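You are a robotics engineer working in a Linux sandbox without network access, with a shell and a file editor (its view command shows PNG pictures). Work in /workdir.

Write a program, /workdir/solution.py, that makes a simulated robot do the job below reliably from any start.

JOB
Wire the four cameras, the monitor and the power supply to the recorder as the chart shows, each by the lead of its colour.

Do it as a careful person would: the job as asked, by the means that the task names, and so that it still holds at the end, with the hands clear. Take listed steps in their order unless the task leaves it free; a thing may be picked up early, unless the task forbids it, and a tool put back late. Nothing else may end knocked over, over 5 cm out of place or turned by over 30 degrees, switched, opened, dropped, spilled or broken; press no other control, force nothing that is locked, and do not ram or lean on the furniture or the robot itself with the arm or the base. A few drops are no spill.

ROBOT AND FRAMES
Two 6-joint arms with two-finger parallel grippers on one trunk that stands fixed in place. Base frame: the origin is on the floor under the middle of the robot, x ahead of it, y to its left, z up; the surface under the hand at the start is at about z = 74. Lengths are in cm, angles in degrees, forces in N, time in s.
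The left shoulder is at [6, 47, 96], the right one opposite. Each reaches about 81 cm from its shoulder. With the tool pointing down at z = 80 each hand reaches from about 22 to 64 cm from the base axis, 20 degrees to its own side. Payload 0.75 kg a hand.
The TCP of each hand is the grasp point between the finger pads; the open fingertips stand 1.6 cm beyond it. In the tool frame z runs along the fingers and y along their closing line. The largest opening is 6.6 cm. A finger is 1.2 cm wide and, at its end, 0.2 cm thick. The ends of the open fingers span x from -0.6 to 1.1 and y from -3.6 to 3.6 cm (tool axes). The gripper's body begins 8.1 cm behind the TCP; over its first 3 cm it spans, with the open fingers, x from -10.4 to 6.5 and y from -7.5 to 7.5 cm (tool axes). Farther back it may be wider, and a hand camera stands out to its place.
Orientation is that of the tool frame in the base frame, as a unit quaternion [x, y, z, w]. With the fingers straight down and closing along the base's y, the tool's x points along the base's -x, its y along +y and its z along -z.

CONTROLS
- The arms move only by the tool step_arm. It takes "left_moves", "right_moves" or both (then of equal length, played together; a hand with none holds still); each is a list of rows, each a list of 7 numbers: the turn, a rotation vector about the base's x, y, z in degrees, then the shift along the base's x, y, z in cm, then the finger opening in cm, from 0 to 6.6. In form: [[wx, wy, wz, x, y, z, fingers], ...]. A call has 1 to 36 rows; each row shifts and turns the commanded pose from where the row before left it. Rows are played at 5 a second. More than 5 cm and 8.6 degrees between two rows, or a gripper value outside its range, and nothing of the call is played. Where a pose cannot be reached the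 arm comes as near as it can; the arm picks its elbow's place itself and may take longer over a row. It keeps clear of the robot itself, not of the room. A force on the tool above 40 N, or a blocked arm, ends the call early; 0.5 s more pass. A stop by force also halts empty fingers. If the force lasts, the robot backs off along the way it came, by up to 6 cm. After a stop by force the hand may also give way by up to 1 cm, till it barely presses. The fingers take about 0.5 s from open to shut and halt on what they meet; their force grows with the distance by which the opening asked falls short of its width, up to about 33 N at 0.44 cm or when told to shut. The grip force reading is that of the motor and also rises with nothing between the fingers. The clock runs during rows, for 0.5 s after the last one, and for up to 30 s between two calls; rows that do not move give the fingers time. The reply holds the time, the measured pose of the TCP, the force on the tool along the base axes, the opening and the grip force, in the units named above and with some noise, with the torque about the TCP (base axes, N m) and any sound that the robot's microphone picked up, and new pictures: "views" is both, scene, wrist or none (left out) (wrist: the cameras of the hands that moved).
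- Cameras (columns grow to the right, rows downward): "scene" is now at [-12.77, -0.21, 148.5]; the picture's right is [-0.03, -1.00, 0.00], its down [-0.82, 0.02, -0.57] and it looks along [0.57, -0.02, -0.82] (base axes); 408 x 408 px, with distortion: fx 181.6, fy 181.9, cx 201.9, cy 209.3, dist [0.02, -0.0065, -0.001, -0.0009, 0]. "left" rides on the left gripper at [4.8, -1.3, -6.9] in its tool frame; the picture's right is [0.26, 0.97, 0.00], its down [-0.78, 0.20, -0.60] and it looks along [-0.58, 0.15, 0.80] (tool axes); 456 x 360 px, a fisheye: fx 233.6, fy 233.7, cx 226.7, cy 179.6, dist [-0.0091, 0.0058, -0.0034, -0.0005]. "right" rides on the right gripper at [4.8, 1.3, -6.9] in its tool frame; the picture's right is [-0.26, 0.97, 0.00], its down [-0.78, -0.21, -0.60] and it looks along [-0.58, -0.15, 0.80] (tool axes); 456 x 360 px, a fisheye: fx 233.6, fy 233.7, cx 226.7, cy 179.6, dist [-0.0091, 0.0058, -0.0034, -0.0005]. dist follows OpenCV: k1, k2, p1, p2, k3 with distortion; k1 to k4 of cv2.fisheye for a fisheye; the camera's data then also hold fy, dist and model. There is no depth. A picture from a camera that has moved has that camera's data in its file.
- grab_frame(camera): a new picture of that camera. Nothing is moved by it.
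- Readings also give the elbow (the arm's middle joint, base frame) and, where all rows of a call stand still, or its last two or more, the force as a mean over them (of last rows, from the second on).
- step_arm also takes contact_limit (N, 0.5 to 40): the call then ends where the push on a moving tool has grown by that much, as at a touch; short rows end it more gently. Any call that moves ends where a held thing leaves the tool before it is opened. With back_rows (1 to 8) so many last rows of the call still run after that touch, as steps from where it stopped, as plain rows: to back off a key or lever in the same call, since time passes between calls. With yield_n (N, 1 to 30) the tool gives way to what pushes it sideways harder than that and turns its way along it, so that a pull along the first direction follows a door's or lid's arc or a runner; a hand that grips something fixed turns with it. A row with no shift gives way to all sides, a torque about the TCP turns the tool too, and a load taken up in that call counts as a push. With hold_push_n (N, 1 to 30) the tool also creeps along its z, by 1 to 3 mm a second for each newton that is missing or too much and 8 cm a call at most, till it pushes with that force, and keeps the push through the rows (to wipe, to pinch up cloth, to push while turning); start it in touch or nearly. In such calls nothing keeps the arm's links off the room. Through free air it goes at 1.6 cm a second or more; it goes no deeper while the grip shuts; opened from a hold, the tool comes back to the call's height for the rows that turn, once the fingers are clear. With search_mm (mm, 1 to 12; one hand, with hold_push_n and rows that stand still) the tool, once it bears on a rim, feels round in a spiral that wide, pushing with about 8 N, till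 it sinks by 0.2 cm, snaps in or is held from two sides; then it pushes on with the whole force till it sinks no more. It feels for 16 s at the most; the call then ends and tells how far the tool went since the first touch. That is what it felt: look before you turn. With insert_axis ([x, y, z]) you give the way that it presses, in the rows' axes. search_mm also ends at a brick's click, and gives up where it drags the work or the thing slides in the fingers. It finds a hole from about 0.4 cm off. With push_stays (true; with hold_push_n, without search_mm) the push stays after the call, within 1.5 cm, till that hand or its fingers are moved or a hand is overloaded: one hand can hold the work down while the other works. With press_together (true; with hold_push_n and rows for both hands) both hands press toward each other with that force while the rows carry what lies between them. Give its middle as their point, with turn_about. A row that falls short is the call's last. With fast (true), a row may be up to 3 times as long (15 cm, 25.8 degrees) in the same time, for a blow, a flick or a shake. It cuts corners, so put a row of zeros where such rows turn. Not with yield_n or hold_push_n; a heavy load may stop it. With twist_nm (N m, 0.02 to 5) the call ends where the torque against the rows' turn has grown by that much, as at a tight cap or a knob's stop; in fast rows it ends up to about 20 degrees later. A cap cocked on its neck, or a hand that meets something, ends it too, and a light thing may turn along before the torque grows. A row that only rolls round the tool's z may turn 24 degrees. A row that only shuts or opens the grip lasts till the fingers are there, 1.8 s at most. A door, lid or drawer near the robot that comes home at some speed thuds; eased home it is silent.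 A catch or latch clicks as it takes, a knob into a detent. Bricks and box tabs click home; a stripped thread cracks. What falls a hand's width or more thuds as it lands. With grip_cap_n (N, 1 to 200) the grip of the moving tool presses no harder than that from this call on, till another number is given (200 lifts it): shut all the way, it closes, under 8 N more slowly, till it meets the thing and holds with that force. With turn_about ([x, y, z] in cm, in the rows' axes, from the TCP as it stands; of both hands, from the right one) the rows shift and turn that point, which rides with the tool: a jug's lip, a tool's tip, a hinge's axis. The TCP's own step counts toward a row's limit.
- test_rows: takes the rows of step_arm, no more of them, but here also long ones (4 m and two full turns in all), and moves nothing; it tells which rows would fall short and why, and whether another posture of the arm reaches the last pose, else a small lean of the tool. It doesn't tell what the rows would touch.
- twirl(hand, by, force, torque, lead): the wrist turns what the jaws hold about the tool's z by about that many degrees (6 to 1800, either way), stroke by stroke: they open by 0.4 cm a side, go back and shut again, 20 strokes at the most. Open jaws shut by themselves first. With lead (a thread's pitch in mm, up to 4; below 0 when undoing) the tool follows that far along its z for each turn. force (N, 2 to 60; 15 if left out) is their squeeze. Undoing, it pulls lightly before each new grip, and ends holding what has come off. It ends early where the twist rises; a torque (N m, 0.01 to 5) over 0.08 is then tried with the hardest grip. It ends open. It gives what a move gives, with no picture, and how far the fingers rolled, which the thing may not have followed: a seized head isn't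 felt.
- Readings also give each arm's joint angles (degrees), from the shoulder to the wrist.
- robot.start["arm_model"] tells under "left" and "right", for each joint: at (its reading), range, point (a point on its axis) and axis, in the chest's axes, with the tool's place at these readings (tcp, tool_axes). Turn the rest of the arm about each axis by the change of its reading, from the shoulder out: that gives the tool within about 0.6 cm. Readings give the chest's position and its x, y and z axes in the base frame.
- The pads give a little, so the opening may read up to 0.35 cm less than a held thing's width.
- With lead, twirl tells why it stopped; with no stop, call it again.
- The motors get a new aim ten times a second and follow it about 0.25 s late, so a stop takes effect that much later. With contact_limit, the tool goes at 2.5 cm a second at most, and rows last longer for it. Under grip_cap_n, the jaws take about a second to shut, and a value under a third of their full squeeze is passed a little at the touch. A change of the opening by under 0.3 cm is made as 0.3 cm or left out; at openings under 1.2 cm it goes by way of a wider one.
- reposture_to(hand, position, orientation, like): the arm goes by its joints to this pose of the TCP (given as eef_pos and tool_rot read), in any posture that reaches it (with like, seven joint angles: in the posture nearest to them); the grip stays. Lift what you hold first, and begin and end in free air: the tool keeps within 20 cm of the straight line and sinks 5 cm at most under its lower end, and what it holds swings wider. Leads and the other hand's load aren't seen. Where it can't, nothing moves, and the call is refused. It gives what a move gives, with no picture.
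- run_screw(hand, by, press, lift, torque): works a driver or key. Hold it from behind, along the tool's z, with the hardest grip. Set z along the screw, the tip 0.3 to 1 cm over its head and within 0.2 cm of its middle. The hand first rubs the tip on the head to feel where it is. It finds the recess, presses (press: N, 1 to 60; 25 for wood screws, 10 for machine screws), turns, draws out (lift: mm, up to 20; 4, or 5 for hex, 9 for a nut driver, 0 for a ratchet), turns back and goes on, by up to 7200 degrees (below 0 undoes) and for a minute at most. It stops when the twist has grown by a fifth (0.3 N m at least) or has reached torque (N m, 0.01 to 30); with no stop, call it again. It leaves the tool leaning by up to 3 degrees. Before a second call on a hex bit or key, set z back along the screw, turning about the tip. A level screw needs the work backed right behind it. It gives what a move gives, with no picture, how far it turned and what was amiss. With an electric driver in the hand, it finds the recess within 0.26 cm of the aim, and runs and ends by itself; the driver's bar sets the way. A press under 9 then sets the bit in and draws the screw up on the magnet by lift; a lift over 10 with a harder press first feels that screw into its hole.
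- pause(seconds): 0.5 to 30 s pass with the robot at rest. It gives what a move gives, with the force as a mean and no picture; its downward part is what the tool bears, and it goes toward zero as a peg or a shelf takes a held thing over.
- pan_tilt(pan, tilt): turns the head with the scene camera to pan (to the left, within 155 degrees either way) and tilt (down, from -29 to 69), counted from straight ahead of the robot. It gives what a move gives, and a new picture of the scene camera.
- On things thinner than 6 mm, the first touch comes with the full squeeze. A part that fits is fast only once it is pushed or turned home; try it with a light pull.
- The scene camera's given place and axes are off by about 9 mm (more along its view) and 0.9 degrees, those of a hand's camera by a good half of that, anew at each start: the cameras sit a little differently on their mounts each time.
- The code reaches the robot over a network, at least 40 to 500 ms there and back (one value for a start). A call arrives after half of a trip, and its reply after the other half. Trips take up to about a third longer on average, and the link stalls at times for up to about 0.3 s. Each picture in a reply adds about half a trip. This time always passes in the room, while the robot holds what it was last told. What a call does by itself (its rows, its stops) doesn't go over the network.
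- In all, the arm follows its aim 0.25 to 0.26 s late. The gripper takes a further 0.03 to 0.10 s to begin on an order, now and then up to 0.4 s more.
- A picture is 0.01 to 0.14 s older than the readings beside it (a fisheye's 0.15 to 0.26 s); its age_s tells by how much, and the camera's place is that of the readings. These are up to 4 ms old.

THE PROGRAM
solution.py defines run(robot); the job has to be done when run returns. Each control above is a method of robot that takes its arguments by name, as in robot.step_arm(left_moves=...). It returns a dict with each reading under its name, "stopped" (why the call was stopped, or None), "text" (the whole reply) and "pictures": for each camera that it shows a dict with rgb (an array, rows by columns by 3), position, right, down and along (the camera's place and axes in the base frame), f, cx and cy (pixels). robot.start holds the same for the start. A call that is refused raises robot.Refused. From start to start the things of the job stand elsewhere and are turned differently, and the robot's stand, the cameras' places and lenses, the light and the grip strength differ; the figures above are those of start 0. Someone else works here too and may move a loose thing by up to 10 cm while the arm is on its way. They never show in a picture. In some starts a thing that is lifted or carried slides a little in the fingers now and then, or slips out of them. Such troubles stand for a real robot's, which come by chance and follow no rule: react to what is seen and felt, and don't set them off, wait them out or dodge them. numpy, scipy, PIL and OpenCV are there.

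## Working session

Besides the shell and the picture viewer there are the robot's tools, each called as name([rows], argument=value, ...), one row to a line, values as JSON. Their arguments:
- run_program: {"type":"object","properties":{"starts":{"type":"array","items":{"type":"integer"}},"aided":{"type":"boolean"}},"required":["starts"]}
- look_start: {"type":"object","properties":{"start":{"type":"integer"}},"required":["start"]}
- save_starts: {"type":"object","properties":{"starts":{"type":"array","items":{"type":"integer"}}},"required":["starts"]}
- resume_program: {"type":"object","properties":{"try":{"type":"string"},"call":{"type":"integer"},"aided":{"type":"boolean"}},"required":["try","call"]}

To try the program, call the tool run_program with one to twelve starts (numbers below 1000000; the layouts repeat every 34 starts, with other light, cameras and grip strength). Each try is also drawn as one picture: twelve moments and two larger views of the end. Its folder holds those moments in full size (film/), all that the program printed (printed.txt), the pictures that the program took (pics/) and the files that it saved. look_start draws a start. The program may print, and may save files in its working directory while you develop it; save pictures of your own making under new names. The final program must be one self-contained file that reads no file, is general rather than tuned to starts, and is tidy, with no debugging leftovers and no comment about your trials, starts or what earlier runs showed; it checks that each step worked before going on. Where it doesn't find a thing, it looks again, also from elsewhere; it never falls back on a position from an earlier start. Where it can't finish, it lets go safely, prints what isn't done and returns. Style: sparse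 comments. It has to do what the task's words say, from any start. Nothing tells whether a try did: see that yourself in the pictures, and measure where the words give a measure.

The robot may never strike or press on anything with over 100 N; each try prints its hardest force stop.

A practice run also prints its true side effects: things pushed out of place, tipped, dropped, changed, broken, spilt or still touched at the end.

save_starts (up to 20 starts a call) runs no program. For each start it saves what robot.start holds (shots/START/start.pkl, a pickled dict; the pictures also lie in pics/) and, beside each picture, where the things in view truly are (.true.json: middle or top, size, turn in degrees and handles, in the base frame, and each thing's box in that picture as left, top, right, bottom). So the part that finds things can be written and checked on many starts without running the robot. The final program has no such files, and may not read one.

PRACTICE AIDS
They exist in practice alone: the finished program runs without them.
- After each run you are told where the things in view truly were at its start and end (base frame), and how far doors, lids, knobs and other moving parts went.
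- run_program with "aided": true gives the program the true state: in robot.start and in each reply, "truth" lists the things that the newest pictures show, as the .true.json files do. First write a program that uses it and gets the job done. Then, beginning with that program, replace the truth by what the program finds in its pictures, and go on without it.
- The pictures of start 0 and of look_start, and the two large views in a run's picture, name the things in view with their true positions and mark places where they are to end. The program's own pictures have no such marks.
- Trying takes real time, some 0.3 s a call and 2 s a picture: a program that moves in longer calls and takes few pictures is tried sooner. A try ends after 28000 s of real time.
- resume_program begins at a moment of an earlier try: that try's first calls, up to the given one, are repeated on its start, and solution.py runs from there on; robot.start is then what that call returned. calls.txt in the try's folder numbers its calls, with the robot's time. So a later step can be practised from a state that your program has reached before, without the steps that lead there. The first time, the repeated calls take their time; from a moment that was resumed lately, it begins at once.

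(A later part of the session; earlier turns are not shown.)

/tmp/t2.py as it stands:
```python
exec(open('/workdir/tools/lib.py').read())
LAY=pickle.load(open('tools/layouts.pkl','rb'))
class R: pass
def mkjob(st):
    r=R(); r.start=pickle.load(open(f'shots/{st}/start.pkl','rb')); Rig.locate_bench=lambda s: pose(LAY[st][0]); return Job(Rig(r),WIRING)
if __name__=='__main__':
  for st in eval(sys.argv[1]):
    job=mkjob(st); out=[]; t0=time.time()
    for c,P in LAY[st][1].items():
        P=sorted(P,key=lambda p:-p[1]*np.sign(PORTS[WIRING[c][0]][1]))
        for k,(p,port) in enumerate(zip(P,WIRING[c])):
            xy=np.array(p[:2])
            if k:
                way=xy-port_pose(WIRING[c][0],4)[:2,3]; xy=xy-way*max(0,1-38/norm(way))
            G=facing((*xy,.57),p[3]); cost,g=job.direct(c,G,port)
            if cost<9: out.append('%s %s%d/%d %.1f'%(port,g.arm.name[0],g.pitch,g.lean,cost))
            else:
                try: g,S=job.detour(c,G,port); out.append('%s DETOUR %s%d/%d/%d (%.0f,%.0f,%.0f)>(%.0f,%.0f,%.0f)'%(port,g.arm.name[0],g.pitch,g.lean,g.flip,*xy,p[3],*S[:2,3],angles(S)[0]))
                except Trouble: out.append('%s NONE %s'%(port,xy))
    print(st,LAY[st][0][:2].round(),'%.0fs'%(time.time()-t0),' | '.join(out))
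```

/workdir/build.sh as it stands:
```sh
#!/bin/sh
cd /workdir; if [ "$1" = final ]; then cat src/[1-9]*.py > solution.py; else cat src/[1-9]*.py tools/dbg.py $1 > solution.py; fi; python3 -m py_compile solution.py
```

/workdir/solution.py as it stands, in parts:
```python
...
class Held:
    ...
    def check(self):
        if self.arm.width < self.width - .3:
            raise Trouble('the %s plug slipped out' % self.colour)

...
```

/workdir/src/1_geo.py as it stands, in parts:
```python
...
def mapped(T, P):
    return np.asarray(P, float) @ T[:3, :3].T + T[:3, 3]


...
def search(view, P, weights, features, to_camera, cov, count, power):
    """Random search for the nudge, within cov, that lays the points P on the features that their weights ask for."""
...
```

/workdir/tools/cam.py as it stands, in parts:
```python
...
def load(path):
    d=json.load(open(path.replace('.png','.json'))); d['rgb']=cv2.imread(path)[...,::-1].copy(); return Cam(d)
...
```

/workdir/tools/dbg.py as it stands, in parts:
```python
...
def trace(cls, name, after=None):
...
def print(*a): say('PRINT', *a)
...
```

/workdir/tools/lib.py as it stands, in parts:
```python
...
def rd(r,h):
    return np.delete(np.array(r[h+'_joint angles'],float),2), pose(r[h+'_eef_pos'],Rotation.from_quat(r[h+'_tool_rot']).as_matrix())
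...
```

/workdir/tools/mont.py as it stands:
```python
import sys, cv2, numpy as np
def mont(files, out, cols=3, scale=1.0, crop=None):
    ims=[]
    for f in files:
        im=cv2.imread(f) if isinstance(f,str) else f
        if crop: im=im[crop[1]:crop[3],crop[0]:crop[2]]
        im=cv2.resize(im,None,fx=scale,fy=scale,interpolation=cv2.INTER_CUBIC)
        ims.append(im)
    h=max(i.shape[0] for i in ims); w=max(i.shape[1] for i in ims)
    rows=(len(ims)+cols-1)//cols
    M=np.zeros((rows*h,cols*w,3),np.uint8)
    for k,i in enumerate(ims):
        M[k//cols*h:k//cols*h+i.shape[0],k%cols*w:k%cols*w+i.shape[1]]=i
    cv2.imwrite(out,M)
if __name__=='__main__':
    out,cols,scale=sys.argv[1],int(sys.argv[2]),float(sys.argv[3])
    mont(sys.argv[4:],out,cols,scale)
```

```bash
cd /workdir
cat runs/015_start3/trace.txt | head -12; cut -c1-190 runs/015_start27/trace.txt | head -120
```

```text
  4    0   view 0 left [-17.81 18.33 16.76 | -0 11 -0] edges 144 bias [-0.01  0.01 -0.   -0.02  0.03 -0.02]
  6    0   view 1 left [-11.06 12.09 8.82 | -0 25 -0] edges 179 bias [-0.01 -0.01 -0.01  0.02  0.03 -0.03]
  8    0   view 2 left [-15.02 19.69 16.28 | 1 -11 1] edges 99 bias [-0.02  0.   -0.09  0.07  0.06  0.09]
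  8    0 survey (-12 20) -> 
 11    0   view 3 right [-17.19 -17.51 16.77 | 0 12 -0] edges 0 bias [0. 0. 0. 0. 0. 0.]
 13    0   view 4 right [-10.94 -12.07 8.86 | 0 25 -0] edges 0 bias [0. 0. 0. 0. 0. 0.]
 15    0   view 5 right [-13.94 -19.50 12.57 | 0 18 0] edges 0 bias [0. 0. 0. 0. 0. 0.]
 17    0   view 6 right [-18.92 -14.19 20.24 | -0 5 -0] edges 0 bias [0. 0. 0. 0. 0. 0.]
 17    0 Traceback (most recent call last):
  File "solution.py", line 1170, in run
    try: _run(SPY)
         ~~~~^^^^^
  4    0   view 0 left [-17.77 17.34 16.69 | -0 12 1] edges 128 bias [-0.    0.   -0.    0.01 -0.01  0.  ]
  6    0   view 1 left [-11.23 12.09 8.78 | -1 24 1] edges 95 bias [-0.03  0.01  0.02 -0.04  0.1  -0.03]
  8    0   view 2 left [-14.03 19.79 12.67 | 0 18 -0] edges 125 bias [ 0.    0.01  0.02  0.01  0.   -0.03]
 10    0   view 3 left [-14.83 20.10 17.61 | 0 -10 -0] edges 99 bias [ 0.03  0.04 -0.06  0.01 -0.04  0.04]
 10    0 survey (-12 20) -> 
 13    0   view 4 right [-17.11 -17.61 16.51 | -3 10 -1] edges 127 bias [ 0.01  0.01 -0.01 -0.01  0.02 -0.04]
 15    0   view 5 right [-11.17 -11.96 9.01 | 0 25 -0] edges 160 bias [-0.02  0.03  0.02 -0.06  0.07 -0.01]
 17    0   view 6 right [-15.17 -19.68 16.35 | -1 -10 -1] edges 78 bias [ 0.   -0.01 -0.06 -0.06  0.01 -0.05]
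 17    0 survey (-12 -20) -> 
 19    0   view 7 right [-9.69 -10.21 17.30 | -0 -9 0] edges 101 bias [ 0.04 -0.01 -0.04 -0.12 -0.03 -0.14]
 19    0 survey (-5.80 -10.25) -> 
 19    0 find (yellow CAM C) -> [-16.00 -42.20 0.60 | -170 -0 0]
 19    0 direct (yellow [-16.00 -42.20 0.60 | -170 -0 0] CAM C) -> (inf None)
 19    0 detour (yellow [-16.00 -42.20 0.60 | -170 -0 0] CAM C) -> (<right p5 l0 f0 s-0.3 o2.6> [-17.00 -30.00 0.57 | -100 -0 0])
 22    0   view 8 right [-16.03 -42.24 6.86 | -170 5 0] edges 0 bias [0. 0. 0. 0. 0. 0.]
 22    0     fit yellow [-14.61 -41.63 0.68 | -178 1 1] score 0.27 (m 0.36 f 0.49 s 0.20 sur 10) 
 22    0 !! pick (yellow [-16.00 -42.20 0.60 | -170 -0 0] <right p5 l0 f0 s-0.3 o2.6>) the yellow plug is not where it seemed to be
 22    0 PRINT retrying: the yellow plug is not where it seemed to be
 26    0   view 9 right [-18.59 -26.36 17.32 | 0 -12 -0] edges 69 bias [-0.08 -0.03 -0.03  0.03 -0.08  0.08]
 26    0 survey (-15.85 -39.20) -> 
 28    0   view 10 right [-20.04 -21.99 16.87 | -0 -10 -0] edges 87 bias [-0.01 -0.   -0.05  0.02 -0.06  0.11]
 28    0 survey (-17 -22.00) -> 
 30    0   view 11 right [-9.78 -10.14 16.76 | 0 -10 -0] edges 100 bias [ 0.04  0.01 -0.03 -0.15  0.04 -0.13]
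 30    0 survey (-7 -10.00) -> 
 30    0 find (yellow CAM C) -> [-5.65 -10.10 0.60 | -90 -0 0]
 30    0 direct (yellow [-5.65 -10.10 0.60 | -90 -0 0] CAM C) -> (0.73 <right p20 l0 f0 s0.0 o2.6>)
 32    0   view 12 right [-5.70 -9.73 7.27 | -90 21 0] edges 63 bias [-0.06 -0.01  0.05 -0.15  0.16 -0.1 ]
 32    0     fit yellow [-5.63 -9.95 0.53 | -92 0 1] score 0.99 (m 0.98 f 1.00 s 0.00 sur 0) 
 34    0   view 13 right [-5.62 -9.66 3.76 | -92 20 0] edges 49 bias [-0.06 -0.01  0.04 -0.07  0.11  0.03]
 34    0     fit yellow [-5.61 -9.82 0.64 | -92 0 3] score 0.99 (m 0.98 f 1.00 s 0.00 sur 1) 
 37   63 pick (yellow [-5.65 -10.10 0.60 | -90 -0 0] <right p20 l0 f0 s0.0 o2.6>) -> (held 1.27 ([-4.15 33.55] [-30.7   41.95]))
 39    0   view 14 right [-5.70 -16.52 4.78 | -1 18 -0] edges 82 bias [-0.03 -0.02  0.02 -0.16  0.01 -0.19]
 39    0     fit yellow [-5.64 -16.54 3.60 | -1 -3 0] score 0.93 (m 0.87 f 1.00 s 0.00 sur 0) 
 41    0   view 15 right [-3.34 -16.47 4.89 | 1 21 -0] edges 103 bias [ 0.01 -0.05 -0.01  0.01  0.02  0.04]
 41    0     fit yellow [-3.17 -16.48 3.67 | 1 1 1] score 0.93 (m 0.87 f 1.00 s 0.00 sur 0) 
 43   82    . the right tool went since the first touch: [0.54, -0.08, 0.05] stopped in row 3 (right hand): it sank and bears again, or is held from two sides; the commanded pose is now t
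 43   82 depth 0.46 tip [ 0.05 -0.22]
 44   84 press (12) -> x 0.54 F [-3.7 -2.4  4.1] q [ 35.  32. 102. -20.  32.  46.]
 45   85    .  stopped in row 4 (right hand): the force on the tool passed its limit at 40 N (the readings are from after the
 45   85 press (18) -> x 0.79 F [0.3 0.1 0.7] q [ 35.  32. 101. -21.  32.  46.]
 46   86    .  stopped in row 3 (right hand): the force on the tool passed its limit at 43 N (the readings are from after the
 46   86 press (24) -> x 0.79 F [0.3 0.4 3. ] q [ 35.  32. 101. -20.  33.  46.]
 47   88    . heard: snap stopped in row 4 (right hand): the force on the tool passed its limit at 42 N (the readings are from after the
 47   88 press (30) -> x 1.35 F [ 0.  -0.9  1.6] q [ 34.  32. 101. -21.  32.  46.]
 49   91 plug_in (held 1.27 CAM C) -> None
 52    0   view 16 left [-10.27 21.78 16.58 | 0 -10 1] edges 85 bias [-0.04  0.04 -0.02  0.14 -0.05  0.04]
 52    0 survey (-4.73 21.46) -> 
 52    0 find (yellow CH 4) -> [-7.45 19.45 0.60 | 70 -0 0]
 52    0 direct (yellow [-7.45 19.45 0.60 | 70 -0 0] CH 4) -> (inf None)
 52    0 detour (yellow [-7.45 19.45 0.60 | 70 -0 0] CH 4) -> (<left p20 l0 f0 s0.0 o2.6> [-15.00 15.00 0.57 | 70 -0 0])
 54    0   view 17 left [-7.32 19.35 7.34 | 70 21 -0] edges 28 bias [-0.08 -0.01  0.05  0.17 -0.01 -0.07]
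 54    0     fit yellow [-7.46 19.46 0.47 | 67 -2 2] score 0.95 (m 0.90 f 1.00 s 0.00 sur 0) 
 56    0   view 18 left [-7.39 19.27 3.68 | 68 20 0] edges 0 bias [0. 0. 0. 0. 0. 0.]
 56    0     fit yellow [-7.40 19.31 0.59 | 67 -3 -1] score 0.96 (m 0.92 f 1.00 s 0.00 sur 1) 
 58  106 pick (yellow [-7.45 19.45 0.60 | 70 -0 0] <left p20 l0 f0 s0.0 o2.6>) -> (held 1.27 ([-26.35  41.95]))
 61  113 lay (held 1.27 [-15.00 15.00 0.57 | 70 -0 0] [-7.84 18.41 6.50 | 67 -0 0]) -> None
 63    0   view 19 left [-17.81 14.68 18.29 | 1 -12 -1] edges 134 bias [ 0.05  0.01  0.03 -0.16  0.03 -0.02]
 63    0 survey (-15.00 15.00) -> 
 63    0 find (yellow CH 4) -> [-15.25 14.80 0.60 | 70 -0 0]
 63    0 direct (yellow [-15.25 14.80 0.60 | 70 -0 0] CH 4) -> (0.27 <right p28 l0 f0 s0.0 o2.6>)
 67    0   view 20 right [-15.33 14.51 7.14 | 70 29 -0] edges 81 bias [-0.   -0.05  0.13  0.4   0.01  0.15]
 67    0     fit yellow [-15.20 14.83 0.66 | 67 -4 2] score 0.96 (m 0.94 f 1.00 s 0.00 sur 1) 
 69    0   view 21 right [-15.43 14.53 3.75 | 67 28 -0] edges 78 bias [-0.01  0.01  0.07  0.32 -0.07  0.01]
 69    0     fit yellow [-15.19 14.90 0.61 | 67 -3 -0] score 0.99 (m 0.98 f 1.00 s 0.00 sur 1) 
 71  131 pick (yellow [-15.25 14.80 0.60 | 70 -0 0] <right p28 l0 f0 s0.0 o2.6>) -> (held 1.27 ([ -9.4  -16.55] [-30.7   41.95]))
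 73    0   view 22 right [-6.26 -5.32 5.29 | 0 28 -1] edges 127 bias [-0.01 -0.02  0.    0.02  0.07 -0.01]
 73    0     fit yellow [-5.80 -5.35 3.96 | 0 -4 -1] score 0.96 (m 0.95 f 0.98 s 0.00 sur 1) 
 75    0   view 23 right [-3.90 -5.27 4.85 | -0 32 -0] edges 151 bias [-0.   -0.06  0.01 -0.04  0.02 -0.04]
 75    0     fit yellow [-3.34 -5.31 3.55 | 1 -0 0] score 0.96 (m 0.95 f 0.98 s 0.00 sur 0) 
 77  148    . the right tool went since the first touch: [0.59, -0.01, 0.03] stopped in row 3 (right hand): it sank and bears again, or is held from two sides; the commanded pose is now t
 77  148 depth 0.73 tip [ 0.04 -0.07]
 78  150 press (12) -> x 0.76 F [-6.2 -1.5  5.1] q [ 49.  40.  90. -43.  35.  79.]
 79  152 press (18) -> x 1.04 F [-2.6  2.   6.2] q [ 49.  40.  90. -43.  36.  78.]
 80  154    . heard: snap stopped in row 4 (right hand): the force on the tool passed its limit at 40 N (the readings are from after the
 80  154 press (24) -> x 1.22 F [2.1 4.5 3.6] q [ 49.  40.  89. -43.  36.  78.]
 82  157 plug_in (held 1.27 CH 4) -> None
 84    0   view 24 right [-12.15 -25.43 17.90 | -1 -10 1] edges 53 bias [-0.01  0.01 -0.03 -0.12 -0.11 -0.02]
 84    0 survey (-9.25 -32.75) -> 
 84    0 find (black supply) -> [-9.25 -32.45 0.60 | -90 -0 0]
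 84    0 direct (black [-9.25 -32.45 0.60 | -90 -0 0] supply) -> (1.60 <right p12 l0 f0 s-0.3 o2.4>)
 87    0   view 25 right [-9.29 -32.27 6.89 | -90 12 0] edges 26 bias [-0.02 -0.04 -0.   -0.18  0.01  0.05]
 87    0     fit black [-9.13 -32.40 0.66 | -92 -2 3] score 0.97 (m 0.95 f 1.00 s 0.00 sur 0) true [ -8.5 -32.3   0.7] -91 0
 89    0   view 26 right [-9.21 -32.30 3.67 | -91 12 -0] edges 0 bias [0. 0. 0. 0. 0. 0.]
 89    0     fit black [-9.10 -32.40 0.62 | -92 -1 2] score 0.97 (m 0.95 f 1.00 s 0.00 sur 0) true [ -8.5 -32.3   0.7] -91 0
 92  171 pick (black [-9.25 -32.45 0.60 | -90 -0 0] <right p12 l0 f0 s-0.3 o2.4>) -> (held 1.08 ([-8.35 11.65] [-20.95  41.5 ] [-20.5  -39.95]))
 93  174    .  stopped in row 6 (right hand): the held thing left the tool; the commanded pose is now the measured one
 93  174 !! plug_in (held 1.08 supply) the black plug slipped out
 93  174 PRINT retrying: the black plug slipped out
 97    0   view 27 right [-16.61 -20.05 17.63 | -1 -11 1] edges 69 bias [-0.01  0.05 -0.04 -0.07 -0.08  0.13]
 97    0 survey (-14 -20.00) -> 
 97    0 find (black supply) -> [-30.70 -36.05 0.60 | 170 -0 0]
 97    0 direct (black [-30.70 -36.05 0.60 | 170 -0 0] supply) -> (inf None)
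 97    0 detour (black [-30.70 -36.05 0.60 | 170 -0 0] supply) -> (<right p5 l0 f0 s-0.3 o2.4> [-21.00 -30.00 0.57 | 100 -0 0])
100  188 !! pick (black [-30.70 -36.05 0.60 | 170 -0 0] <right p5 l0 f0 s-0.3 o2.4>) the right hand was held up
100  188 PRINT retrying: the right hand was held up
102    0   view 28 right [-20.30 -26.09 16.60 | 1 -11 -1] edges 72 bias [-0.02  0.01 -0.05 -0.   -0.14  0.1 ]
102    0 survey (-30.70 -36.05) -> 
102    0 find (black supply) -> [-9.70 -32.30 0.60 | -90 -0 0]
102    0 direct (black [-9.70 -32.30 0.60 | -90 -0 0] supply) -> (1.61 <right p12 l0 f0 s-0.3 o2.4>)
104    0   view 29 right [-9.52 -32.05 7.19 | -90 13 1] edges 28 bias [-0.03 -0.04  0.   -0.19  0.01  0.07]
104    0     fit black [-9.47 -32.30 0.63 | -92 -1 4] score 1.00 (m 1.00 f 1.00 s 0.00 sur 1) true [ -8.9 -32.2   0.7] -92 0
106    0   view 30 right [-9.44 -32.05 3.70 | -91 12 0] edges 0 bias [0. 0. 0. 0. 0. 0.]
106    0     fit black [-9.43 -32.22 0.64 | -93 -1 1] score 0.96 (m 0.93 f 1.00 s 0.00 sur 0) true [ -8.9 -32.2   0.7] -92 0
109  205 pick (black [-9.70 -32.30 0.60 | -90 -0 0] <right p12 l0 f0 s-0.3 o2.4>) -> (held 1.08 ([-8.35 11.5 ] [-30.4  -39.95] [-26.2 -39.8]))
111    0   view 31 right [-5.69 -32.30 4.51 | -0 10 1] edges 0 bias [0. 0. 0. 0. 0. 0.]
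111    0     fit black [-5.59 -32.32 3.36 | -1 2 1] score 0.73 (m 0.70 f 1.00 s 0.22 sur 1) true [ -5.  -32.2   3.4] -1 5
113    0   view 32 right [-2.85 -32.43 4.74 | 1 9 0] edges 0 bias [0. 0. 0. 0. 0. 0.]
113    0     fit black [-2.78 -32.45 3.61 | -0 1 0] score 0.67 (m 0.85 f 0.98 s 0.48 sur 0) true [ -2.1 -32.4   3.7] 1 4
115  224    . the right tool went since the first touch: [0.59, 0.03, 0.13] stopped in row 3 (right hand): it sank and bears again, or is held from two sides; the commanded pose is now t
115  224 depth 0.66 tip [0.08 0.01]
116  226    . heard: snap 
116  226 press (12) -> x 0.86 F [-3.6 -0.3  1.8] q [ 12.  28. 107.  -3.  38.   9.]
118  229 plug_in (held 1.08 supply) -> None
120    0   view 33 right [-10.75 0.30 17.34 | 0 -9 -1] edges 145 bias [ 0.07  0.01 -0.02 -0.02  0.15 -0.06]
120    0 survey (-8.07 5.46) -> 
120    0 find (black 48 V) -> [-28.30 -26.15 0.60 | -100 -0 0]
120    0 direct (black [-28.30 -26.15 0.60 | -100 -0 0] 48 V) -> (2.27 <right p28 l0 f0 s-0.4 o1.9>)
123    0   view 34 right [-28.29 -25.57 6.86 | -100 28 0] edges 0 bias [0. 0. 0. 0. 0. 0.]
123    0     fit black [-28.33 -26.91 0.91 | -90 0 -2] score 0.48 (m 0.38 f 0.82 s 0.19 sur 5) true [ -0.8 -32.2   3.8] 1 1
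123    0 !! pick (black [-28.30 -26.15 0.60 | -100 -0 0] <right p28 l0 f0 s-0.4 o1.9>) the black plug is not where it seemed to be
```

```bash
cd /workdir && cat > tools/tr.sh <<'EOF'
#!/bin/sh
# compact trace
grep -v -E 'PRINT|  view |survey \(|went since|stopped in row . \(.*force on' runs/$1/trace.txt | sed -E 's/ -0 0\]/]/g; s/ 0\.60 \|/|/g; s/the commanded pose is now.*//; s/ q \[.*//' | cut -c1-${2:-150}
EOF
chmod +x tools/tr.sh; tools/tr.sh 015_start27 | sed -n '62,400p' | grep -v -E 'fit .*score (0\.[89]|1\.)' | grep -v -E 'direct|plug_in \(.*None'
```

```text
123    0     fit black [-28.33 -26.91 0.91 | -90 0 -2] score 0.48 (m 0.38 f 0.82 s 0.19 sur 5) true [ -0.8 -32.2   3.8] 1 1
123    0 !! pick (black [-28.30 -26.15| -100] <right p28 l0 f0 s-0.4 o1.9>) the black plug is not where it seemed to be
127    0 find (black 48 V) -> [-29.20 -37.40| 0]
127    0 !! detour (black [-29.20 -37.40| 0] 48 V) no hand can get at the black plug
129    0 find (black 48 V) -> [-30.40 -39.95| -180]
129    0 !! detour (black [-30.40 -39.95| -180] 48 V) no hand can get at the black plug
131    0 find (black 48 V) -> [-30.40 -40.25| -170]
131    0 !! detour (black [-30.40 -40.25| -170] 48 V) no hand can get at the black plug
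133    0 find (black 48 V) -> [-30.40 -40.25| -170]
133    0 !! detour (black [-30.40 -40.25| -170] 48 V) no hand can get at the black plug
135    0 find (black 48 V) -> [-30.40 -40.25| -170]
135    0 !! detour (black [-30.40 -40.25| -170] 48 V) no hand can get at the black plug
137    0 find (blue CAM D) -> [-11.95 -22.55| -90]
144  268 pick (blue [-11.95 -22.55| -90] <right p12 l0 f0 s-0.3 o2.6>) -> (held 1.30 ([-12.55  22.  ] [-12.55  20.35]))
150  288 depth 0.65 tip [-0.07  0.07]
151  291    . heard: snap 
151  291 press (12) -> x 1.07 F [ 3.6  1.6 -0.9]
156    0 find (blue CH 3) -> [-13.30 11.95| 80]
164  314 pick (blue [-13.30 11.95| 80] <right p28 l0 f0 s0.0 o2.6>) -> (held 1.30 ())
170  340 depth -0.16 tip [ 0.27 -0.29]
176  362 depth -0.17 tip [-0.13  0.91]
182  382 depth 0.59 tip [ 0.04 -0.02]
183  384 press (12) -> x 0.61 F [2.6 6.3 4.6]
184  386 press (18) -> x 0.67 F [0.1 1.2 2.9]
185  387 press (24) -> x 0.69 F [3.4 4.7 3.6]
186  388 press (30) -> x 1.11 F [ 5.8  5.2 -1.5]
191    0 find (red CAM A) -> [-17.35 20.05| 90]
200  411 pick (red [-17.35 20.05| 90] <left p28 l0 f0 s0.0 o2.6>) -> (held 1.27 ([-17.5 -24.2] [-17.5  -22.55]))
206  434 depth 0.67 tip [-0.02 -0.14]
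207  436 press (12) -> x 0.68 F [-6.4  2.9  4.7]
208  438 press (18) -> x 1.14 F [-1.2  1.6  0.8]
213    0 find (red CH 2) -> [-28.60 -26.00| -90]
216  453 !! pick (red [-28.60 -26.00| -90] <right p35 l0 f0 s0.0 o2.6>) the right hand was held up
220    0 find (red CH 2) -> [-16.75 -13.40| -90]
226  471 !! pick (red [-16.75 -13.40| -90] <right p28 l0 f0 s0.0 o2.6>) the grip on the red plug is 1.46 cm wide
230    0 find (red CH 2) -> [-16.90 -13.85| -100]
237  490 pick (red [-16.90 -13.85| -100] <right p35 l6 f0 s-0.4 o2.6>) -> (held 1.32 ([-28.75 -26.45] [-28.75 -21.8 ]))
243  517 depth -0.16 tip [ 0.42 -0.18]
249  539 depth -0.14 tip [-0.07  0.86]
255  551 depth 0.30 tip [ 0.05 -0.13]
256  554 press (12) -> x 0.38 F [-6.8 -8.1  2. ]
257  556 press (18) -> x 0.68 F [-0.7  5.4  3. ]
258  558    . heard: snap 
258  558 press (24) -> x 1.09 F [-0.1  3.3  3.5]
263    0 find (white monitor) -> [-21.40 34.45| 90]
269  577 pick (white [-21.40 34.45| 90] <left p20 l0 f0 s0.0 o3.2>) -> (held 1.89 ([-25.  -10.1]))
271    0     fit white [-5.22 32.41 3.32 | 1 -4 -0] score 0.69 (m 0.59 f 0.92 s 0.12 sur 1) true [-5.  32.8  3.5] 0 1
275  603 depth 0.50 tip [-0.1   0.21]
276  605 press (12) -> x 0.72 F [-4.5  1.6  3.6]
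277  606 press (18) -> x 0.88 F [ 1.9 -0.7  3.6]
282    0 find (white VIDEO) -> [-22.90 -1.55| -100]
291  631 pick (white [-22.90 -1.55| -100] <left p35 l0 f0 s0.0 o3.2>) -> (held 1.89 ())
297  655 depth 0.36 tip [-0.08 -0.05]
298  657 press (12) -> x 0.55 F [ 4.5 -8.4  2.1]
299  659    . heard: snap 
299  659 press (18) -> x 0.74 F [-7.2  8.5  2.9]
303    0 find (green CAM B) -> [-17.20 21.40| 110]
311  678 pick (green [-17.20 21.40| 110] <left p28 l0 f0 s0.0 o2.6>) -> (held 1.30 ([-20.35 -22.55] [-20.35 -20.9 ]))
317  698 depth 0.92 tip [-0.   -0.11]
318  700    . heard: snap 
318  700 press (12) -> x 1.13 F [-4.7  4.2  1.6]
323    0 find (green CH 1) -> [-20.95 -17.15| -90]
329  720 pick (green [-20.95 -17.15| -90] <right p35 l0 f0 s0.0 o2.6>) -> (held 1.30 ())
335  746 depth 0.69 tip [0.05 0.  ]
336  747 press (12) -> x 0.75 F [ 5.7 10.8  2.2]
337  749 press (18) -> x 0.75 F [-5.5 -3.7  3.2]
338  750 press (24) -> x 0.81 F [4.  8.6 1.9]
339  751 press (30) -> x 0.81 F [3.7 9.6 1.5]
340  752 press (36) -> x 0.83 F [0.2 3.  2. ]
341  754 press (42) -> x 1.06 F [-2.2 -2.9 -0.5]
```

```bash
cd /workdir && tools/tr.sh 015_start13 130 | grep -v -E 'fit .*score (0\.[89]|1\.)' | grep -v -E 'direct|plug_in \(.*None| pick .*->|heard' | head -150
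```

```text
 21    0 find (yellow CAM C) -> [-7.75 -41.60| -80]
 24    0     fit yellow [-6.26 -41.05 0.58 | -70 0 0] score 0.25 (m 0.35 f 0.78 s 0.51 sur 12) true [-9.7 30.2  0.8] 92 0
 24    0 !! pick (yellow [-7.75 -41.60| -80] <right p28 l0 f0 s0.0 o2.6>) the yellow plug is not where it seemed to be
 30    0 find (yellow CAM C) -> [-8.35 -14.60| -90]
 46   75 depth 0.50 tip [ 0.  -0.1]
 47   77 press (12) -> x 0.49 F [-5.6 -5.6 -0.6]
 48   78 press (18) -> x 0.76 F [4.9 5.  3.7]
 49   80 press (24) -> x 1.25 F [ 0.2 -1.5 -3.1]
 54    0 find (yellow CH 4) -> [-8.80 20.65| 80]
 66  124 depth -0.19 tip [ 0.01 -0.21]
 72  133 depth 0.45 tip [-0.05  0.2 ]
 73  135 press (12) -> x 0.49 F [-4.1  0.3  4.7]
 74  138 press (18) -> x 0.73 F [-4.5  3.   4.2]
 75  140 press (24) -> x 1.05 F [ 1.6 -6.1  1.7]
 80    0 find (black supply) -> [-11.65 -34.25| -90]
 90    0     fit black [-5.83 -32.81 3.33 | -1 -2 -0] score 0.79 (m 0.67 f 0.93 s 0.00 sur 1) true [ -5.9 -32.7   3.5] 0 0
 92    0     fit black [-3.13 -32.48 3.61 | 0 -1 0] score 0.61 (m 0.67 f 1.00 s 0.44 sur 0) true [ -3.2 -32.4   3.8] 1 2
 92    0     fit black [-3.18 -32.47 3.66 | 0 -1 -0] score 0.57 (m 0.65 f 1.00 s 0.52 sur 0) true [ -3.2 -32.4   3.8] 1 2
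 95  174 lay (held 1.09 [-13.00 -29.25 0.57 | 0] [-7.79 -32.50 6.60 | 0]) -> None
 95  174 !! plug_in (held 1.09 supply) the black plug does not go into supply
 99    0 find (black supply) -> [-31.30 -41.60| -100]
 99    0 !! detour (black [-31.30 -41.60| -100] supply) no hand can get at the black plug
101    0 find (black supply) -> [-18.40 -40.10| -90]
106    0     fit black [-18.02 -39.74 0.66 | -91 -4 2] score 0.71 (m 0.85 f 0.99 s 0.42 sur 1) true [-18.2 -39.6   0.8] -91 -3
115  220 depth 0.53 tip [ 0.08 -0.12]
116  222 press (12) -> x 0.99 F [-7.1 -1.6 -1.2]
120    0 find (black 48 V) -> [-30.70 -42.20| 170]
123  236 !! pick (black [-30.70 -42.20| 170] <right p28 l0 f0 s-0.4 o2.4>) the right hand was held up
126    0 find (black 48 V) -> [-30.70 -42.20| -170]
129  252 !! pick (black [-30.70 -42.20| -170] <right p28 l6 f0 s0.0 o2.4>) the right hand was held up
132    0 find (black 48 V) -> [-30.70 -42.20| -170]
135  268 !! pick (black [-30.70 -42.20| -170] <right p28 l12 f0 s0.0 o2.4>) the right hand was held up
138    0 find (black 48 V) -> [-30.70 -42.20| -170]
141  284 !! pick (black [-30.70 -42.20| -170] <right p20 l0 f0 s0.0 o2.4>) the right hand was held up
143    0 find (black 48 V) -> [-30.70 -42.20| -170]
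146  300 !! pick (black [-30.70 -42.20| -170] <right p20 l6 f0 s0.0 o2.4>) the right hand was held up
148    0 find (black 48 V) -> [-30.70 -42.20| 170]
151  315 !! pick (black [-30.70 -42.20| 170] <right p35 l0 f0 s-0.4 o2.4>) the right hand was held up
154    0 find (blue CAM D) -> [-13.60 -24.95| -90]
163    0     fit blue [-6.11 -24.15 3.28 | -1 -2 -1] score 0.72 (m 0.67 f 0.89 s 0.11 sur 1) true [ -6.1 -23.9   3.4] -2 -1
165    0     fit blue [-3.47 -24.20 3.47 | -1 1 1] score 0.74 (m 0.62 f 0.91 s 0.05 sur 0) true [ -3.2 -23.9   3.5] -1 1
167  358 depth 0.64 tip [-0.02  0.11]
168  360 press (12) -> x 0.80 F [-2.4 -0.4  4.2]
173    0 find (blue CH 3) -> [-14.20 10.75| 70]
182    0     fit blue [-5.57 -1.77 3.23 | 1 1 1] score 0.77 (m 0.56 f 1.00 s 0.01 sur 1) true [-5.4 -1.5  3. ] 0 26
186  404 depth 0.56 tip [-0.12 -0.97]
187  405 press (12) -> x 0.55 F [-2.4  3.3  1. ]
188  408 press (18) -> x 0.63 F [-7.7  9.6  1.8]
189  410 press (24) -> x 0.77 F [-0.7 -1.   0.3]
190  411 press (30) -> x 0.96 F [-0.9  2.3  1.9]
191  412 press (36) -> x 1.32 F [-4.5  6.1  1.9]
192  413 press (42) -> x 2.18 F [1.5 1.  2.8]
194    0     fit blue [-5.41 -1.75 2.58 | -0 2 0] score 0.60 (m 0.54 f 0.76 s 0.08 sur 2) true [-6.9 -1.6  2.5] -1 22
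198  443 depth 1.91 tip [-0.15 -0.56]
199  445 press (12) -> x 1.90 F [ -2.  -11.3   0.1]
200  447 press (18) -> x 1.93 F [-7.3 -2.3  2.1]
201  449 press (24) -> x 2.01 F [-8.1 -6.5  2.7]
202  450 press (30) -> x 2.15 F [-2.4  3.3  1. ]
203  452 press (36) -> x 2.16 F [-1.2 -1.9  1. ]
204  455 press (42) -> x 2.18 F [-3.7  1.4  0.8]
208    0     fit blue [-3.61 -1.65 3.69 | 0 -4 0] score 0.66 (m 0.50 f 1.00 s 0.17 sur 2) true [-5.1 -1.4  3.2] -3 48
210  479 depth 1.91 tip [-1.18  0.76]
211  480 press (12) -> x 1.87 F [-2.9  4.6  0.7]
212  483 press (18) -> x 1.91 F [ 0.7 -2.9 -1.8]
213  485 press (24) -> x 1.89 F [-4.4  3.4  0.1]
214  487 press (30) -> x 1.91 F [-3.7 -1.4 -4.7]
215  489 press (36) -> x 1.91 F [-6.2  1.7  0.2]
216  491    .  stopped in row 5 (left hand): the arm was blocked (hand on something outside); 
216  491 press (42) -> x 1.87 F [-3.2  5.4  1.7]
220  498 lay (held 1.29 [-13.00 -1.62 0.57 | 0] [-8.06 -1.80 6.60 | 0]) -> None
220  498 !! plug_in (held 1.29 CH 3) the blue plug does not go into CH 3
224    0 find (blue CH 3) -> [-13.15 0.70| 10]
226    0     fit blue [-13.35 0.64 1.49 | 11 11 -20] score 0.75 (m 0.68 f 1.00 s 0.00 sur 19) true [-13.5   0.7   1.6] 23 12
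228    0     fit blue [-13.45 0.60 1.66 | 10 13 -9] score 0.74 (m 0.52 f 1.00 s 0.00 sur 4) true [-13.5   0.7   1.6] 23 12
230  511 !! pick (blue [-13.15 0.70| 10] <left p28 l0 f0 s0.0 o2.6>) the grip on the blue plug is 1.67 cm wide
234    0 find (blue CH 3) -> [-13.15 0.70| 10]
236    0     fit blue [-13.42 0.68 1.51 | 12 7 -20] score 0.75 (m 0.66 f 1.00 s 0.00 sur 17) true [-13.5   0.8   1.6] 24 12
238    0     fit blue [-13.54 0.60 1.74 | 11 9 -10] score 0.76 (m 0.57 f 1.00 s 0.00 sur 5) true [-13.6   0.8   1.6] 24 12
241  525 !! pick (blue [-13.15 0.70| 10] <left p35 l0 f0 s0.0 o2.6>) the grip on the blue plug is 1.09 cm wide
245    0 find (blue CH 3) -> [-13.15 0.55| 10]
247    0     fit blue [-13.41 0.63 1.54 | 11 4 -20] score 0.73 (m 0.62 f 1.00 s 0.00 sur 17) true [-13.6   0.7   1.5] 22 10
249    0     fit blue [-13.53 0.56 1.65 | 11 8 -14] score 0.75 (m 0.56 f 1.00 s 0.00 sur 7) true [-13.6   0.7   1.5] 22 10
251  538 !! pick (blue [-13.15 0.55| 10] <left p28 l-6 f0 s0.0 o2.6>) the grip on the blue plug is 1.08 cm wide
255    0 find (blue CH 3) -> [-13.30 0.85| 10]
257    0     fit blue [-13.62 0.77 1.58 | 13 7 -21] score 0.75 (m 0.70 f 1.00 s 0.00 sur 20) true [-13.8   0.9   1.6] 27 13
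259    0     fit blue [-13.78 0.69 1.79 | 13 10 -11] score 0.76 (m 0.58 f 1.00 s 0.00 sur 5) true [-13.8   0.9   1.6] 27 13
262  552 !! pick (blue [-13.30 0.85| 10] <left p20 l0 f0 s0.0 o2.6>) the grip on the blue plug is 1.10 cm wide
266    0 find (blue CH 3) -> [-13.45 1.00| 10]
268    0     fit blue [-13.55 0.98 1.26 | 19 9 0] score 0.53 (m 0.41 f 1.00 s 0.26 sur 8) true [-14.    1.1   1.6] 29 13
270    0     fit blue [-13.70 0.95 1.56 | 18 10 8] score 0.63 (m 0.38 f 1.00 s 0.08 sur 4) true [-14.1   1.1   1.6] 29 13
272  565 !! pick (blue [-13.45 1.00| 10] <left p35 l-6 f0 s0.0 o2.6>) the grip on the blue plug is 1.07 cm wide
276    0 find (white monitor) -> [-17.80 29.20| 80]
287    0     fit white [-2.70 32.43 3.52 | -0 3 -0] score 0.69 (m 0.88 f 0.52 s 0.00 sur 1) true [-3.3 32.7  3.4] -1 3
289  608 depth 0.54 tip [-0.13 -0.02]
290  609 press (12) -> x 0.95 F [-1.2 -0.5  5.4]
294    0 find (white VIDEO) -> [-20.65 -2.15| -100]
309  656 depth 0.34 tip [-0.06  0.28]
310  658 press (12) -> x 0.58 F [-6.6 -3.6  1.5]
311  660 press (18) -> x 0.65 F [-1.7  1.6  2.8]
312  661 press (24) -> x 0.69 F [ 0.4 -1.8  4.6]
313  662 press (30) -> x 0.74 F [-2.1  1.3  1.2]
321    0 find (red CAM A) -> [-14.65 18.40| 70]
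335  704 depth 0.82 tip [-0.06 -0.03]
336  706 press (12) -> x 1.29 F [ 4.4 -1.4 -1.7]
341    0 find (red CH 2) -> [-22.30 -10.40| -100]
349  728 !! pick (red [-22.30 -10.40| -100] <left p28 l0 f0 s0.0 o2.1>) the left hand was held up
353    0 find (red CH 2) -> [-22.30 -10.40| -100]
360  745 !! pick (red [-22.30 -10.40| -100] <left p20 l0 f0 s0.0 o2.1>) the left hand was held up
364    0 find (red CH 2) -> [-22.30 -10.40| -100]
373  765 !! pick (red [-22.30 -10.40| -100] <left p35 l0 f0 s0.0 o2.1>) the left hand was held up
377    0 find (red CH 2) -> [-22.30 -10.40| -100]
386  784 !! pick (red [-22.30 -10.40| -100] <left p20 l6 f0 s0.0 o2.1>) the left hand was held up
390    0 find (red CH 2) -> [-22.30 -10.40| -100]
405  817 depth 0.64 tip [ 0.02 -0.27]
406  820 press (12) -> x 0.87 F [-1.2  1.1  2.2]
407  822 press (18) -> x 1.34 F [-7.1  7.4 -1. ]
408  823 press (24) -> x 1.98 F [-1.1  2.8 -1.1]
412    0 find (green CAM B) -> [-23.65 20.05| 90]
419  838 !! pick (green [-23.65 20.05| 90] <left p20 l0 f0 s0.0 o2.6>) the left hand was held up
423    0 find (green CAM B) -> [-23.65 20.05| 90]
429  853 !! pick (green [-23.65 20.05| 90] <left p28 l0 f0 s0.0 o2.6>) the left hand was held up
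433    0 find (green CAM B) -> [-23.65 20.05| 90]
439  869 !! pick (green [-23.65 20.05| 90] <left p35 l0 f0 s0.0 o2.6>) the left hand was held up
443    0 find (green CAM B) -> [-23.65 20.05| 90]
449  884 !! pick (green [-23.65 20.05| 90] <left p12 l0 f0 s-0.3 o2.6>) the left hand was held up
453    0 find (green CAM B) -> [-23.65 20.05| 90]
459  899 !! pick (green [-23.65 20.05| 90] <left p20 l-6 f0 s0.0 o2.6>) the left hand was held up
463    0 find (green CAM B) -> [-23.65 20.05| 90]
469  914 !! pick (green [-23.65 20.05| 90] <left p12 l-6 f0 s-0.3 o2.6>) the left hand was held up
473    0 find (green CH 1) -> [-23.65 20.05| 90]
479  930 !! pick (green [-23.65 20.05| 90] <left p28 l0 f0 s0.0 o2.6>) the left hand was held up
483    0 find (green CH 1) -> [-23.65 20.05| 90]
489  945 !! pick (green [-23.65 20.05| 90] <left p20 l0 f0 s0.0 o2.6>) the left hand was held up
493    0 find (green CH 1) -> [-23.65 20.05| 90]
500  961 !! pick (green [-23.65 20.05| 90] <left p35 l0 f0 s0.0 o2.6>) the left hand was held up
504    0 find (green CH 1) -> [-23.65 20.05| 90]
510  976 !! pick (green [-23.65 20.05| 90] <left p12 l0 f0 s-0.3 o2.6>) the left hand was held up
514    0 find (green CH 1) -> [-23.65 20.05| 90]
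520  991 !! pick (green [-23.65 20.05| 90] <left p20 l-6 f0 s0.0 o2.6>) the left hand was held up
524    0 find (green CH 1) -> [-23.65 20.05| 90]
530 1006 !! pick (green [-23.65 20.05| 90] <left p12 l-6 f0 s-0.3 o2.6>) the left hand was held up
```

```bash
cd /workdir && python3 - <<'EOF'
import pickle,numpy as np
C=pickle.load(open('runs/015_start13/calls.pkl','rb'))
for n in (347,348,349,417,418,419):
    name,kw,r=C[n]; print(n,name,np.round(np.sum(kw.get('left_moves',[[0]]),0),1),r.get('left_eef_pos'),r.get('left_joint angles'),r.get('left_wrist_force'),[l for l in r['text'].split('\n') if not l.startswith(('left_','right_','chest','head','t:','truth'))])
print(C[0][2].keys())
EOF
grep -n -E '^ ?(16[6-9]|17[0-9]|18[0-2]) ' runs/015_start27/trace.txt | cut -c1-170
```

```text
347 step_arm [0.  0.  0.  0.  0.  0.  4.2] [23.0, -0.77, 77.62] [63.9, 36.0, 0.0, 99.2, 36.6, 29.0, -73.1] [-1.9, 5.2, 3.9] ["left joints allow a turn about the tool's z of: [0.0, -140.0]", 'stops so far: 16, the hardest at 60 N']
348 step_arm [-0.4  0.  -0.4 -0.  -0.3 -2.  10.4] [23.0, -0.79, 77.62] [63.9, 36.0, 0.0, 99.2, 36.6, 29.0, -73.0] [-2.8, 7.3, 3.7] ["left hand out of reach, approached as far as the arm can: row 1 (row 1: the arm would meet the robot's body; short by 0.4 cm and 0.0 degrees)", "left joints allow a turn about the tool's z of: [0.0, -140.0]", 'stops so far: 16, the hardest at 60 N']
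349 step_arm [-0.4  0.  -0.4 -0.  -0.3 -2.  10.4] [23.0, -0.8, 77.62] [63.9, 36.0, 0.0, 99.2, 36.6, 29.0, -73.0] [-3.3, 6.7, 3.2] ["left hand out of reach, approached as far as the arm can: row 1 (row 1: the arm would meet the robot's body; short by 0.5 cm and 0.0 degrees)", "left joints allow a turn about the tool's z of: [0.0, -140.0]", 'stops so far: 16, the hardest at 60 N']
417 grab_frame [0] None None None ['taken']
418 step_arm [-0.1 -0.1  1.2 -0.1  0.1 -1.8 11.6] [22.0, 29.35, 77.56] [57.1, 19.4, 0.0, 131.7, -14.6, 49.4, 154.7] [2.0, -1.6, 4.9] ["left hand out of reach, approached as far as the arm can: row 1 (row 1: the arm would meet the robot's body; short by 0.3 cm and 0.0 degrees)", "left joints allow a turn about the tool's z of: [0.0, 0.0]", 'stops so far: 17, the hardest at 60 N']
419 step_arm [-0.  -0.1  1.1 -0.3  0.1 -1.4 11.6] [21.98, 29.38, 77.37] [57.0, 19.8, 0.0, 131.7, -14.6, 49.0, 154.8] [2.5, -2.2, 4.4] ["left hand out of reach, approached as far as the arm can: row 2 (row 2: the arm would meet the robot's body; short by 0.5 cm and 0.0 degrees)", "left joints allow a turn about the tool's z of: [0.0, 0.0]", 'stops so far: 17, the hardest at 60 N']
dict_keys(['stopped', 'text', 't', 'left_eef_pos', 'left_tool_rot', 'left_wrist_force', 'left_torque', 'left_grip_width', 'left_grip_force', 'left_joint angles', 'left_elbow', 'right_eef_pos', 'right_tool_rot', 'right_wrist_force', 'right_torque', 'right_grip_width', 'right_grip_force', 'right_joint angles', 'right_elbow', 'chest position', 'chest axes', 'head pan, tilt', 'truth', 'pictures', 'arm_model'])
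179:166    0   view 48 right [-5.39 -2.10 4.75 | 0 28 -2] edges 102 bias [-0.03 -0.01  0.02 -0.09  0.18 -0.13]
180:166    0     fit blue [-5.10 -2.14 3.53 | -0 -0 -2] score 0.98 (m 1.00 f 1.00 s 0.04 sur 0) true [-4.4 -2.   3.6] 1 1
181:168    0   view 49 right [-3.68 -1.83 4.82 | -1 28 0] edges 118 bias [-0.04 -0.06  0.04 -0.05  0.19 -0.09]
182:168    0     fit blue [-3.33 -1.82 3.57 | 1 0 0] score 1.00 (m 1.00 f 1.00 s 0.00 sur 0) true [-2.7 -1.6  3.7] 1 1
183:170  340    . the right tool went since the first touch: [0.07, -0.21, -0.05] 
184:170  340 depth -0.16 tip [ 0.27 -0.29]
185:172    0   view 50 right [-3.04 -2.65 4.68 | -3 29 1] edges 123 bias [-0.01 -0.02  0.01 -0.03  0.16 -0.11]
186:172    0     fit blue [-2.78 -2.63 3.50 | -3 4 1] score 0.97 (m 0.96 f 1.00 s 0.00 sur 1) true [-2.1 -2.5  3.5] -2 6
187:174    0   view 51 right [-2.95 -2.93 5.02 | -1 25 -0] edges 121 bias [-0.04 -0.04  0.   -0.08  0.17 -0.07]
188:174    0     fit blue [-2.77 -2.93 3.81 | -1 0 -0] score 0.98 (m 0.96 f 1.00 s 0.00 sur 0) true [-2.1 -2.8  3.9] 0 2
189:176  362    . the right tool went since the first touch: [0.07, -0.18, 0.29] 
190:176  362 depth -0.17 tip [-0.13  0.91]
191:178    0   view 52 right [-2.94 -2.89 4.98 | 0 26 -0] edges 123 bias [-0.05 -0.02  0.02 -0.06  0.16 -0.09]
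192:178    0     fit blue [-2.81 -2.88 3.82 | -1 4 1] score 0.93 (m 0.87 f 1.00 s 0.00 sur 1) true [-2.1 -2.7  3.9] -1 5
193:180    0   view 53 right [-2.86 -2.24 5.46 | 0 23 -0] edges 138 bias [-0.01 -0.02  0.01 -0.04  0.18 -0.09]
194:180    0     fit blue [-2.78 -2.26 4.28 | -0 1 1] score 0.95 (m 0.91 f 1.00 s 0.01 sur 0) true [-2.1 -2.1  4.3] 0 2
195:182  382    . the right tool went since the first touch: [0.56, -0.04, 0.06] stopped in row 3 (right hand): it sank and bears again, or is held from two sides; the co
196:182  382 depth 0.59 tip [ 0.04 -0.02]
```

```bash
cd /workdir && cat > tools/searches.py <<'EOF'
exec(open('/workdir/tools/lib.py').read())
import re
for run in sys.argv[1:]:
    C=pickle.load(open(run+'/calls.pkl','rb')); tr=open(run+'/trace.txt').read().split('\n')
    for n,(name,kw,r) in enumerate(C):
        if 'search_mm' not in kw: continue
        h='left' if 'left_moves' in kw else 'right'
        p=[c[2] for c in C[:n] if h+'_eef_pos' in c[2]][-1]
        d=[l for l in tr if l.startswith('%3d '%n) and 'depth' in l]
        if not d: continue
        v=[float(x) for x in re.findall(r'-?\d+\.\d*',d[0].split('depth')[1])][:3]
        tip=lambda r: mapped(rd(r,h)[1],(-.4-2.56*.88,0,1.13+2.56*.47))
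        went=re.search(r'first touch: \[(.*?)\]',r['text']); went=np.array(eval(went.group(1))) if went else np.full(3,np.nan)
        tcp=np.array(r[h+'_eef_pos'])-np.array(p[h+'_eef_pos'])
        print(n,h[0],'elb %3.0f'%rd(r,h)[0][2],'%4.1fs'%(r['t']-p['t']),'before',np.array(v)-(tip(r)-tip(p)),'creep',tcp-went,'went',went,'end',np.array(v),(r['stopped'] or '')[31:60])
EOF
python3 tools/searches.py runs/015_start27 runs/015_start13
```

```text
43 r elb 102 10.1s before [-0.33  0.1  -0.15] creep [ 0.29  0.01 -0.02] went [ 0.54 -0.08  0.05] end [ 0.46  0.05 -0.22] it sank and bears again, or i
77 r elb  91  9.2s before [-0.05  0.02  0.02] creep [ 0.2  -0.01 -0.07] went [ 0.59 -0.01  0.03] end [ 0.73  0.04 -0.07] it sank and bears again, or i
115 r elb 107 10.6s before [-0.21 -0.01  0.  ] creep [ 0.35  0.06 -0.02] went [0.59 0.03 0.13] end [0.66 0.08 0.01] it sank and bears again, or i
150 r elb 104 12.3s before [-0.05  0.07  0.04] creep [ 0.14 -0.05  0.04] went [ 0.65 -0.03  0.17] end [ 0.65 -0.07  0.07] it sank and bears again, or i
170 r elb  81 17.5s before [-0.27  0.12  0.01] creep [ 0.07  0.21 -0.15] went [ 0.07 -0.21 -0.05] end [-0.16  0.27 -0.29] 
176 r elb  79 16.8s before [-0.26  0.02  0.73] creep [ 0.05 -0.02 -0.03] went [ 0.07 -0.18  0.29] end [-0.17 -0.13  0.91] 
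182 r elb  73 14.5s before [-0.19 -0.06 -0.03] creep [0.26 0.08 0.05] went [ 0.56 -0.04  0.06] end [ 0.59  0.04 -0.02] it sank and bears again, or i
206 l elb  99 14.2s before [-0.43  0.05 -0.33] creep [ 0.55 -0.07  0.19] went [ 0.56 -0.01  0.04] end [ 0.67 -0.02 -0.14] t sank and bears again, or is
243 r elb  78 17.4s before [-0.28  0.48  0.13] creep [ 0.04  0.01 -0.21] went [ 0.12 -0.22  0.04] end [-0.16  0.42 -0.18] 
249 r elb  80 16.8s before [-0.23 -0.04  0.78] creep [ 0.03 -0.    0.  ] went [ 0.08 -0.2   0.17] end [-0.14 -0.07  0.86] 
255 r elb  78  6.2s before [-0.25 -0.26 -0.13] creep [-0.03  0.04  0.  ] went [0.59 0.19 0.01] end [ 0.3   0.05 -0.13] it sank and bears again, or i
275 l elb 104 17.4s before [-0.1  -0.01  0.02] creep [ 0.25 -0.16  0.02] went [ 0.43 -0.05  0.36] end [ 0.5  -0.1   0.21] 
297 l elb  67 13.7s before [-0.35 -0.18 -0.02] creep [ 0.17 -0.21 -0.07] went [0.57 0.46 0.23] end [ 0.36 -0.08 -0.05] t sank and bears again, or is
317 l elb  83 10.5s before [-0.24 -0.07 -0.09] creep [0.54 0.07 0.03] went [ 0.63 -0.01  0.01] end [ 0.92 -0.   -0.11] t sank and bears again, or is
335 r elb  65 17.5s before [-0.31 -0.   -0.06] creep [0.35 0.06 0.11] went [ 0.68 -0.17  0.02] end [0.69 0.05 0.  ] 
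46 r elb  86  7.6s before [-0.19 -0.06  0.01] creep [ 0.18  0.09 -0.11] went [ 0.53 -0.06  0.06] end [ 0.5  0.  -0.1] it sank and bears again, or i
66 l elb  80 17.4s before [-0.24 -0.05 -0.07] creep [ 0.06 -0.1  -0.08] went [ 0.01  0.36 -0.01] end [-0.19  0.01 -0.21] 
72 l elb  78  3.6s before [-0.29 -0.17  0.48] creep [-0.03  0.02 -0.01] went [ 0.78  0.14 -0.24] end [ 0.45 -0.05  0.2 ] t sank and bears again, or is
115 r elb 119 18.7s before [-0.4  -0.06 -0.15] creep [0.55 0.18 0.01] went [ 0.39 -0.14  0.09] end [ 0.53  0.08 -0.12] 
167 r elb 104 15.2s before [-0.29 -0.16  0.04] creep [0.16 0.12 0.1 ] went [ 0.79 -0.1   0.07] end [ 0.64 -0.02  0.11] it sank and bears again, or i
186 l elb  83 17.6s before [-0.11  0.21 -0.18] creep [ 0.16 -0.31 -0.07] went [ 0.57  0.09 -0.59] end [ 0.56 -0.12 -0.97] 
198 l elb  98 21.8s before [-0.25 -0.17  0.24] creep [ 2.16  0.02 -0.33] went [ 0.03  0.15 -0.49] end [ 1.91 -0.15 -0.56] 
210 l elb  97 18.7s before [-0.3  -0.4   1.08] creep [ 2.19 -0.12 -0.13] went [-0.01 -0.32  0.08] end [ 1.91 -1.18  0.76] 
289 l elb 121 17.6s before [-0.05  0.02  0.05] creep [ 0.18 -0.08 -0.07] went [ 0.47 -0.18  0.11] end [ 0.54 -0.13 -0.02] 
309 l elb 110 17.3s before [-0.13  0.08  0.11] creep [ 0.14 -0.16 -0.06] went [0.35 0.11 0.28] end [ 0.34 -0.06  0.28] 
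335 l elb 114  9.6s before [-0.24 -0.04 -0.02] creep [ 0.56 -0.05  0.04] went [0.55 0.02 0.03] end [ 0.82 -0.06 -0.03] t sank and bears again, or is
405 l elb  75  5.3s before [-0.05  0.09 -0.13] creep [ 0.26 -0.09 -0.05] went [0.51 0.   0.02] end [ 0.64  0.02 -0.27] t sank and bears again, or is
```

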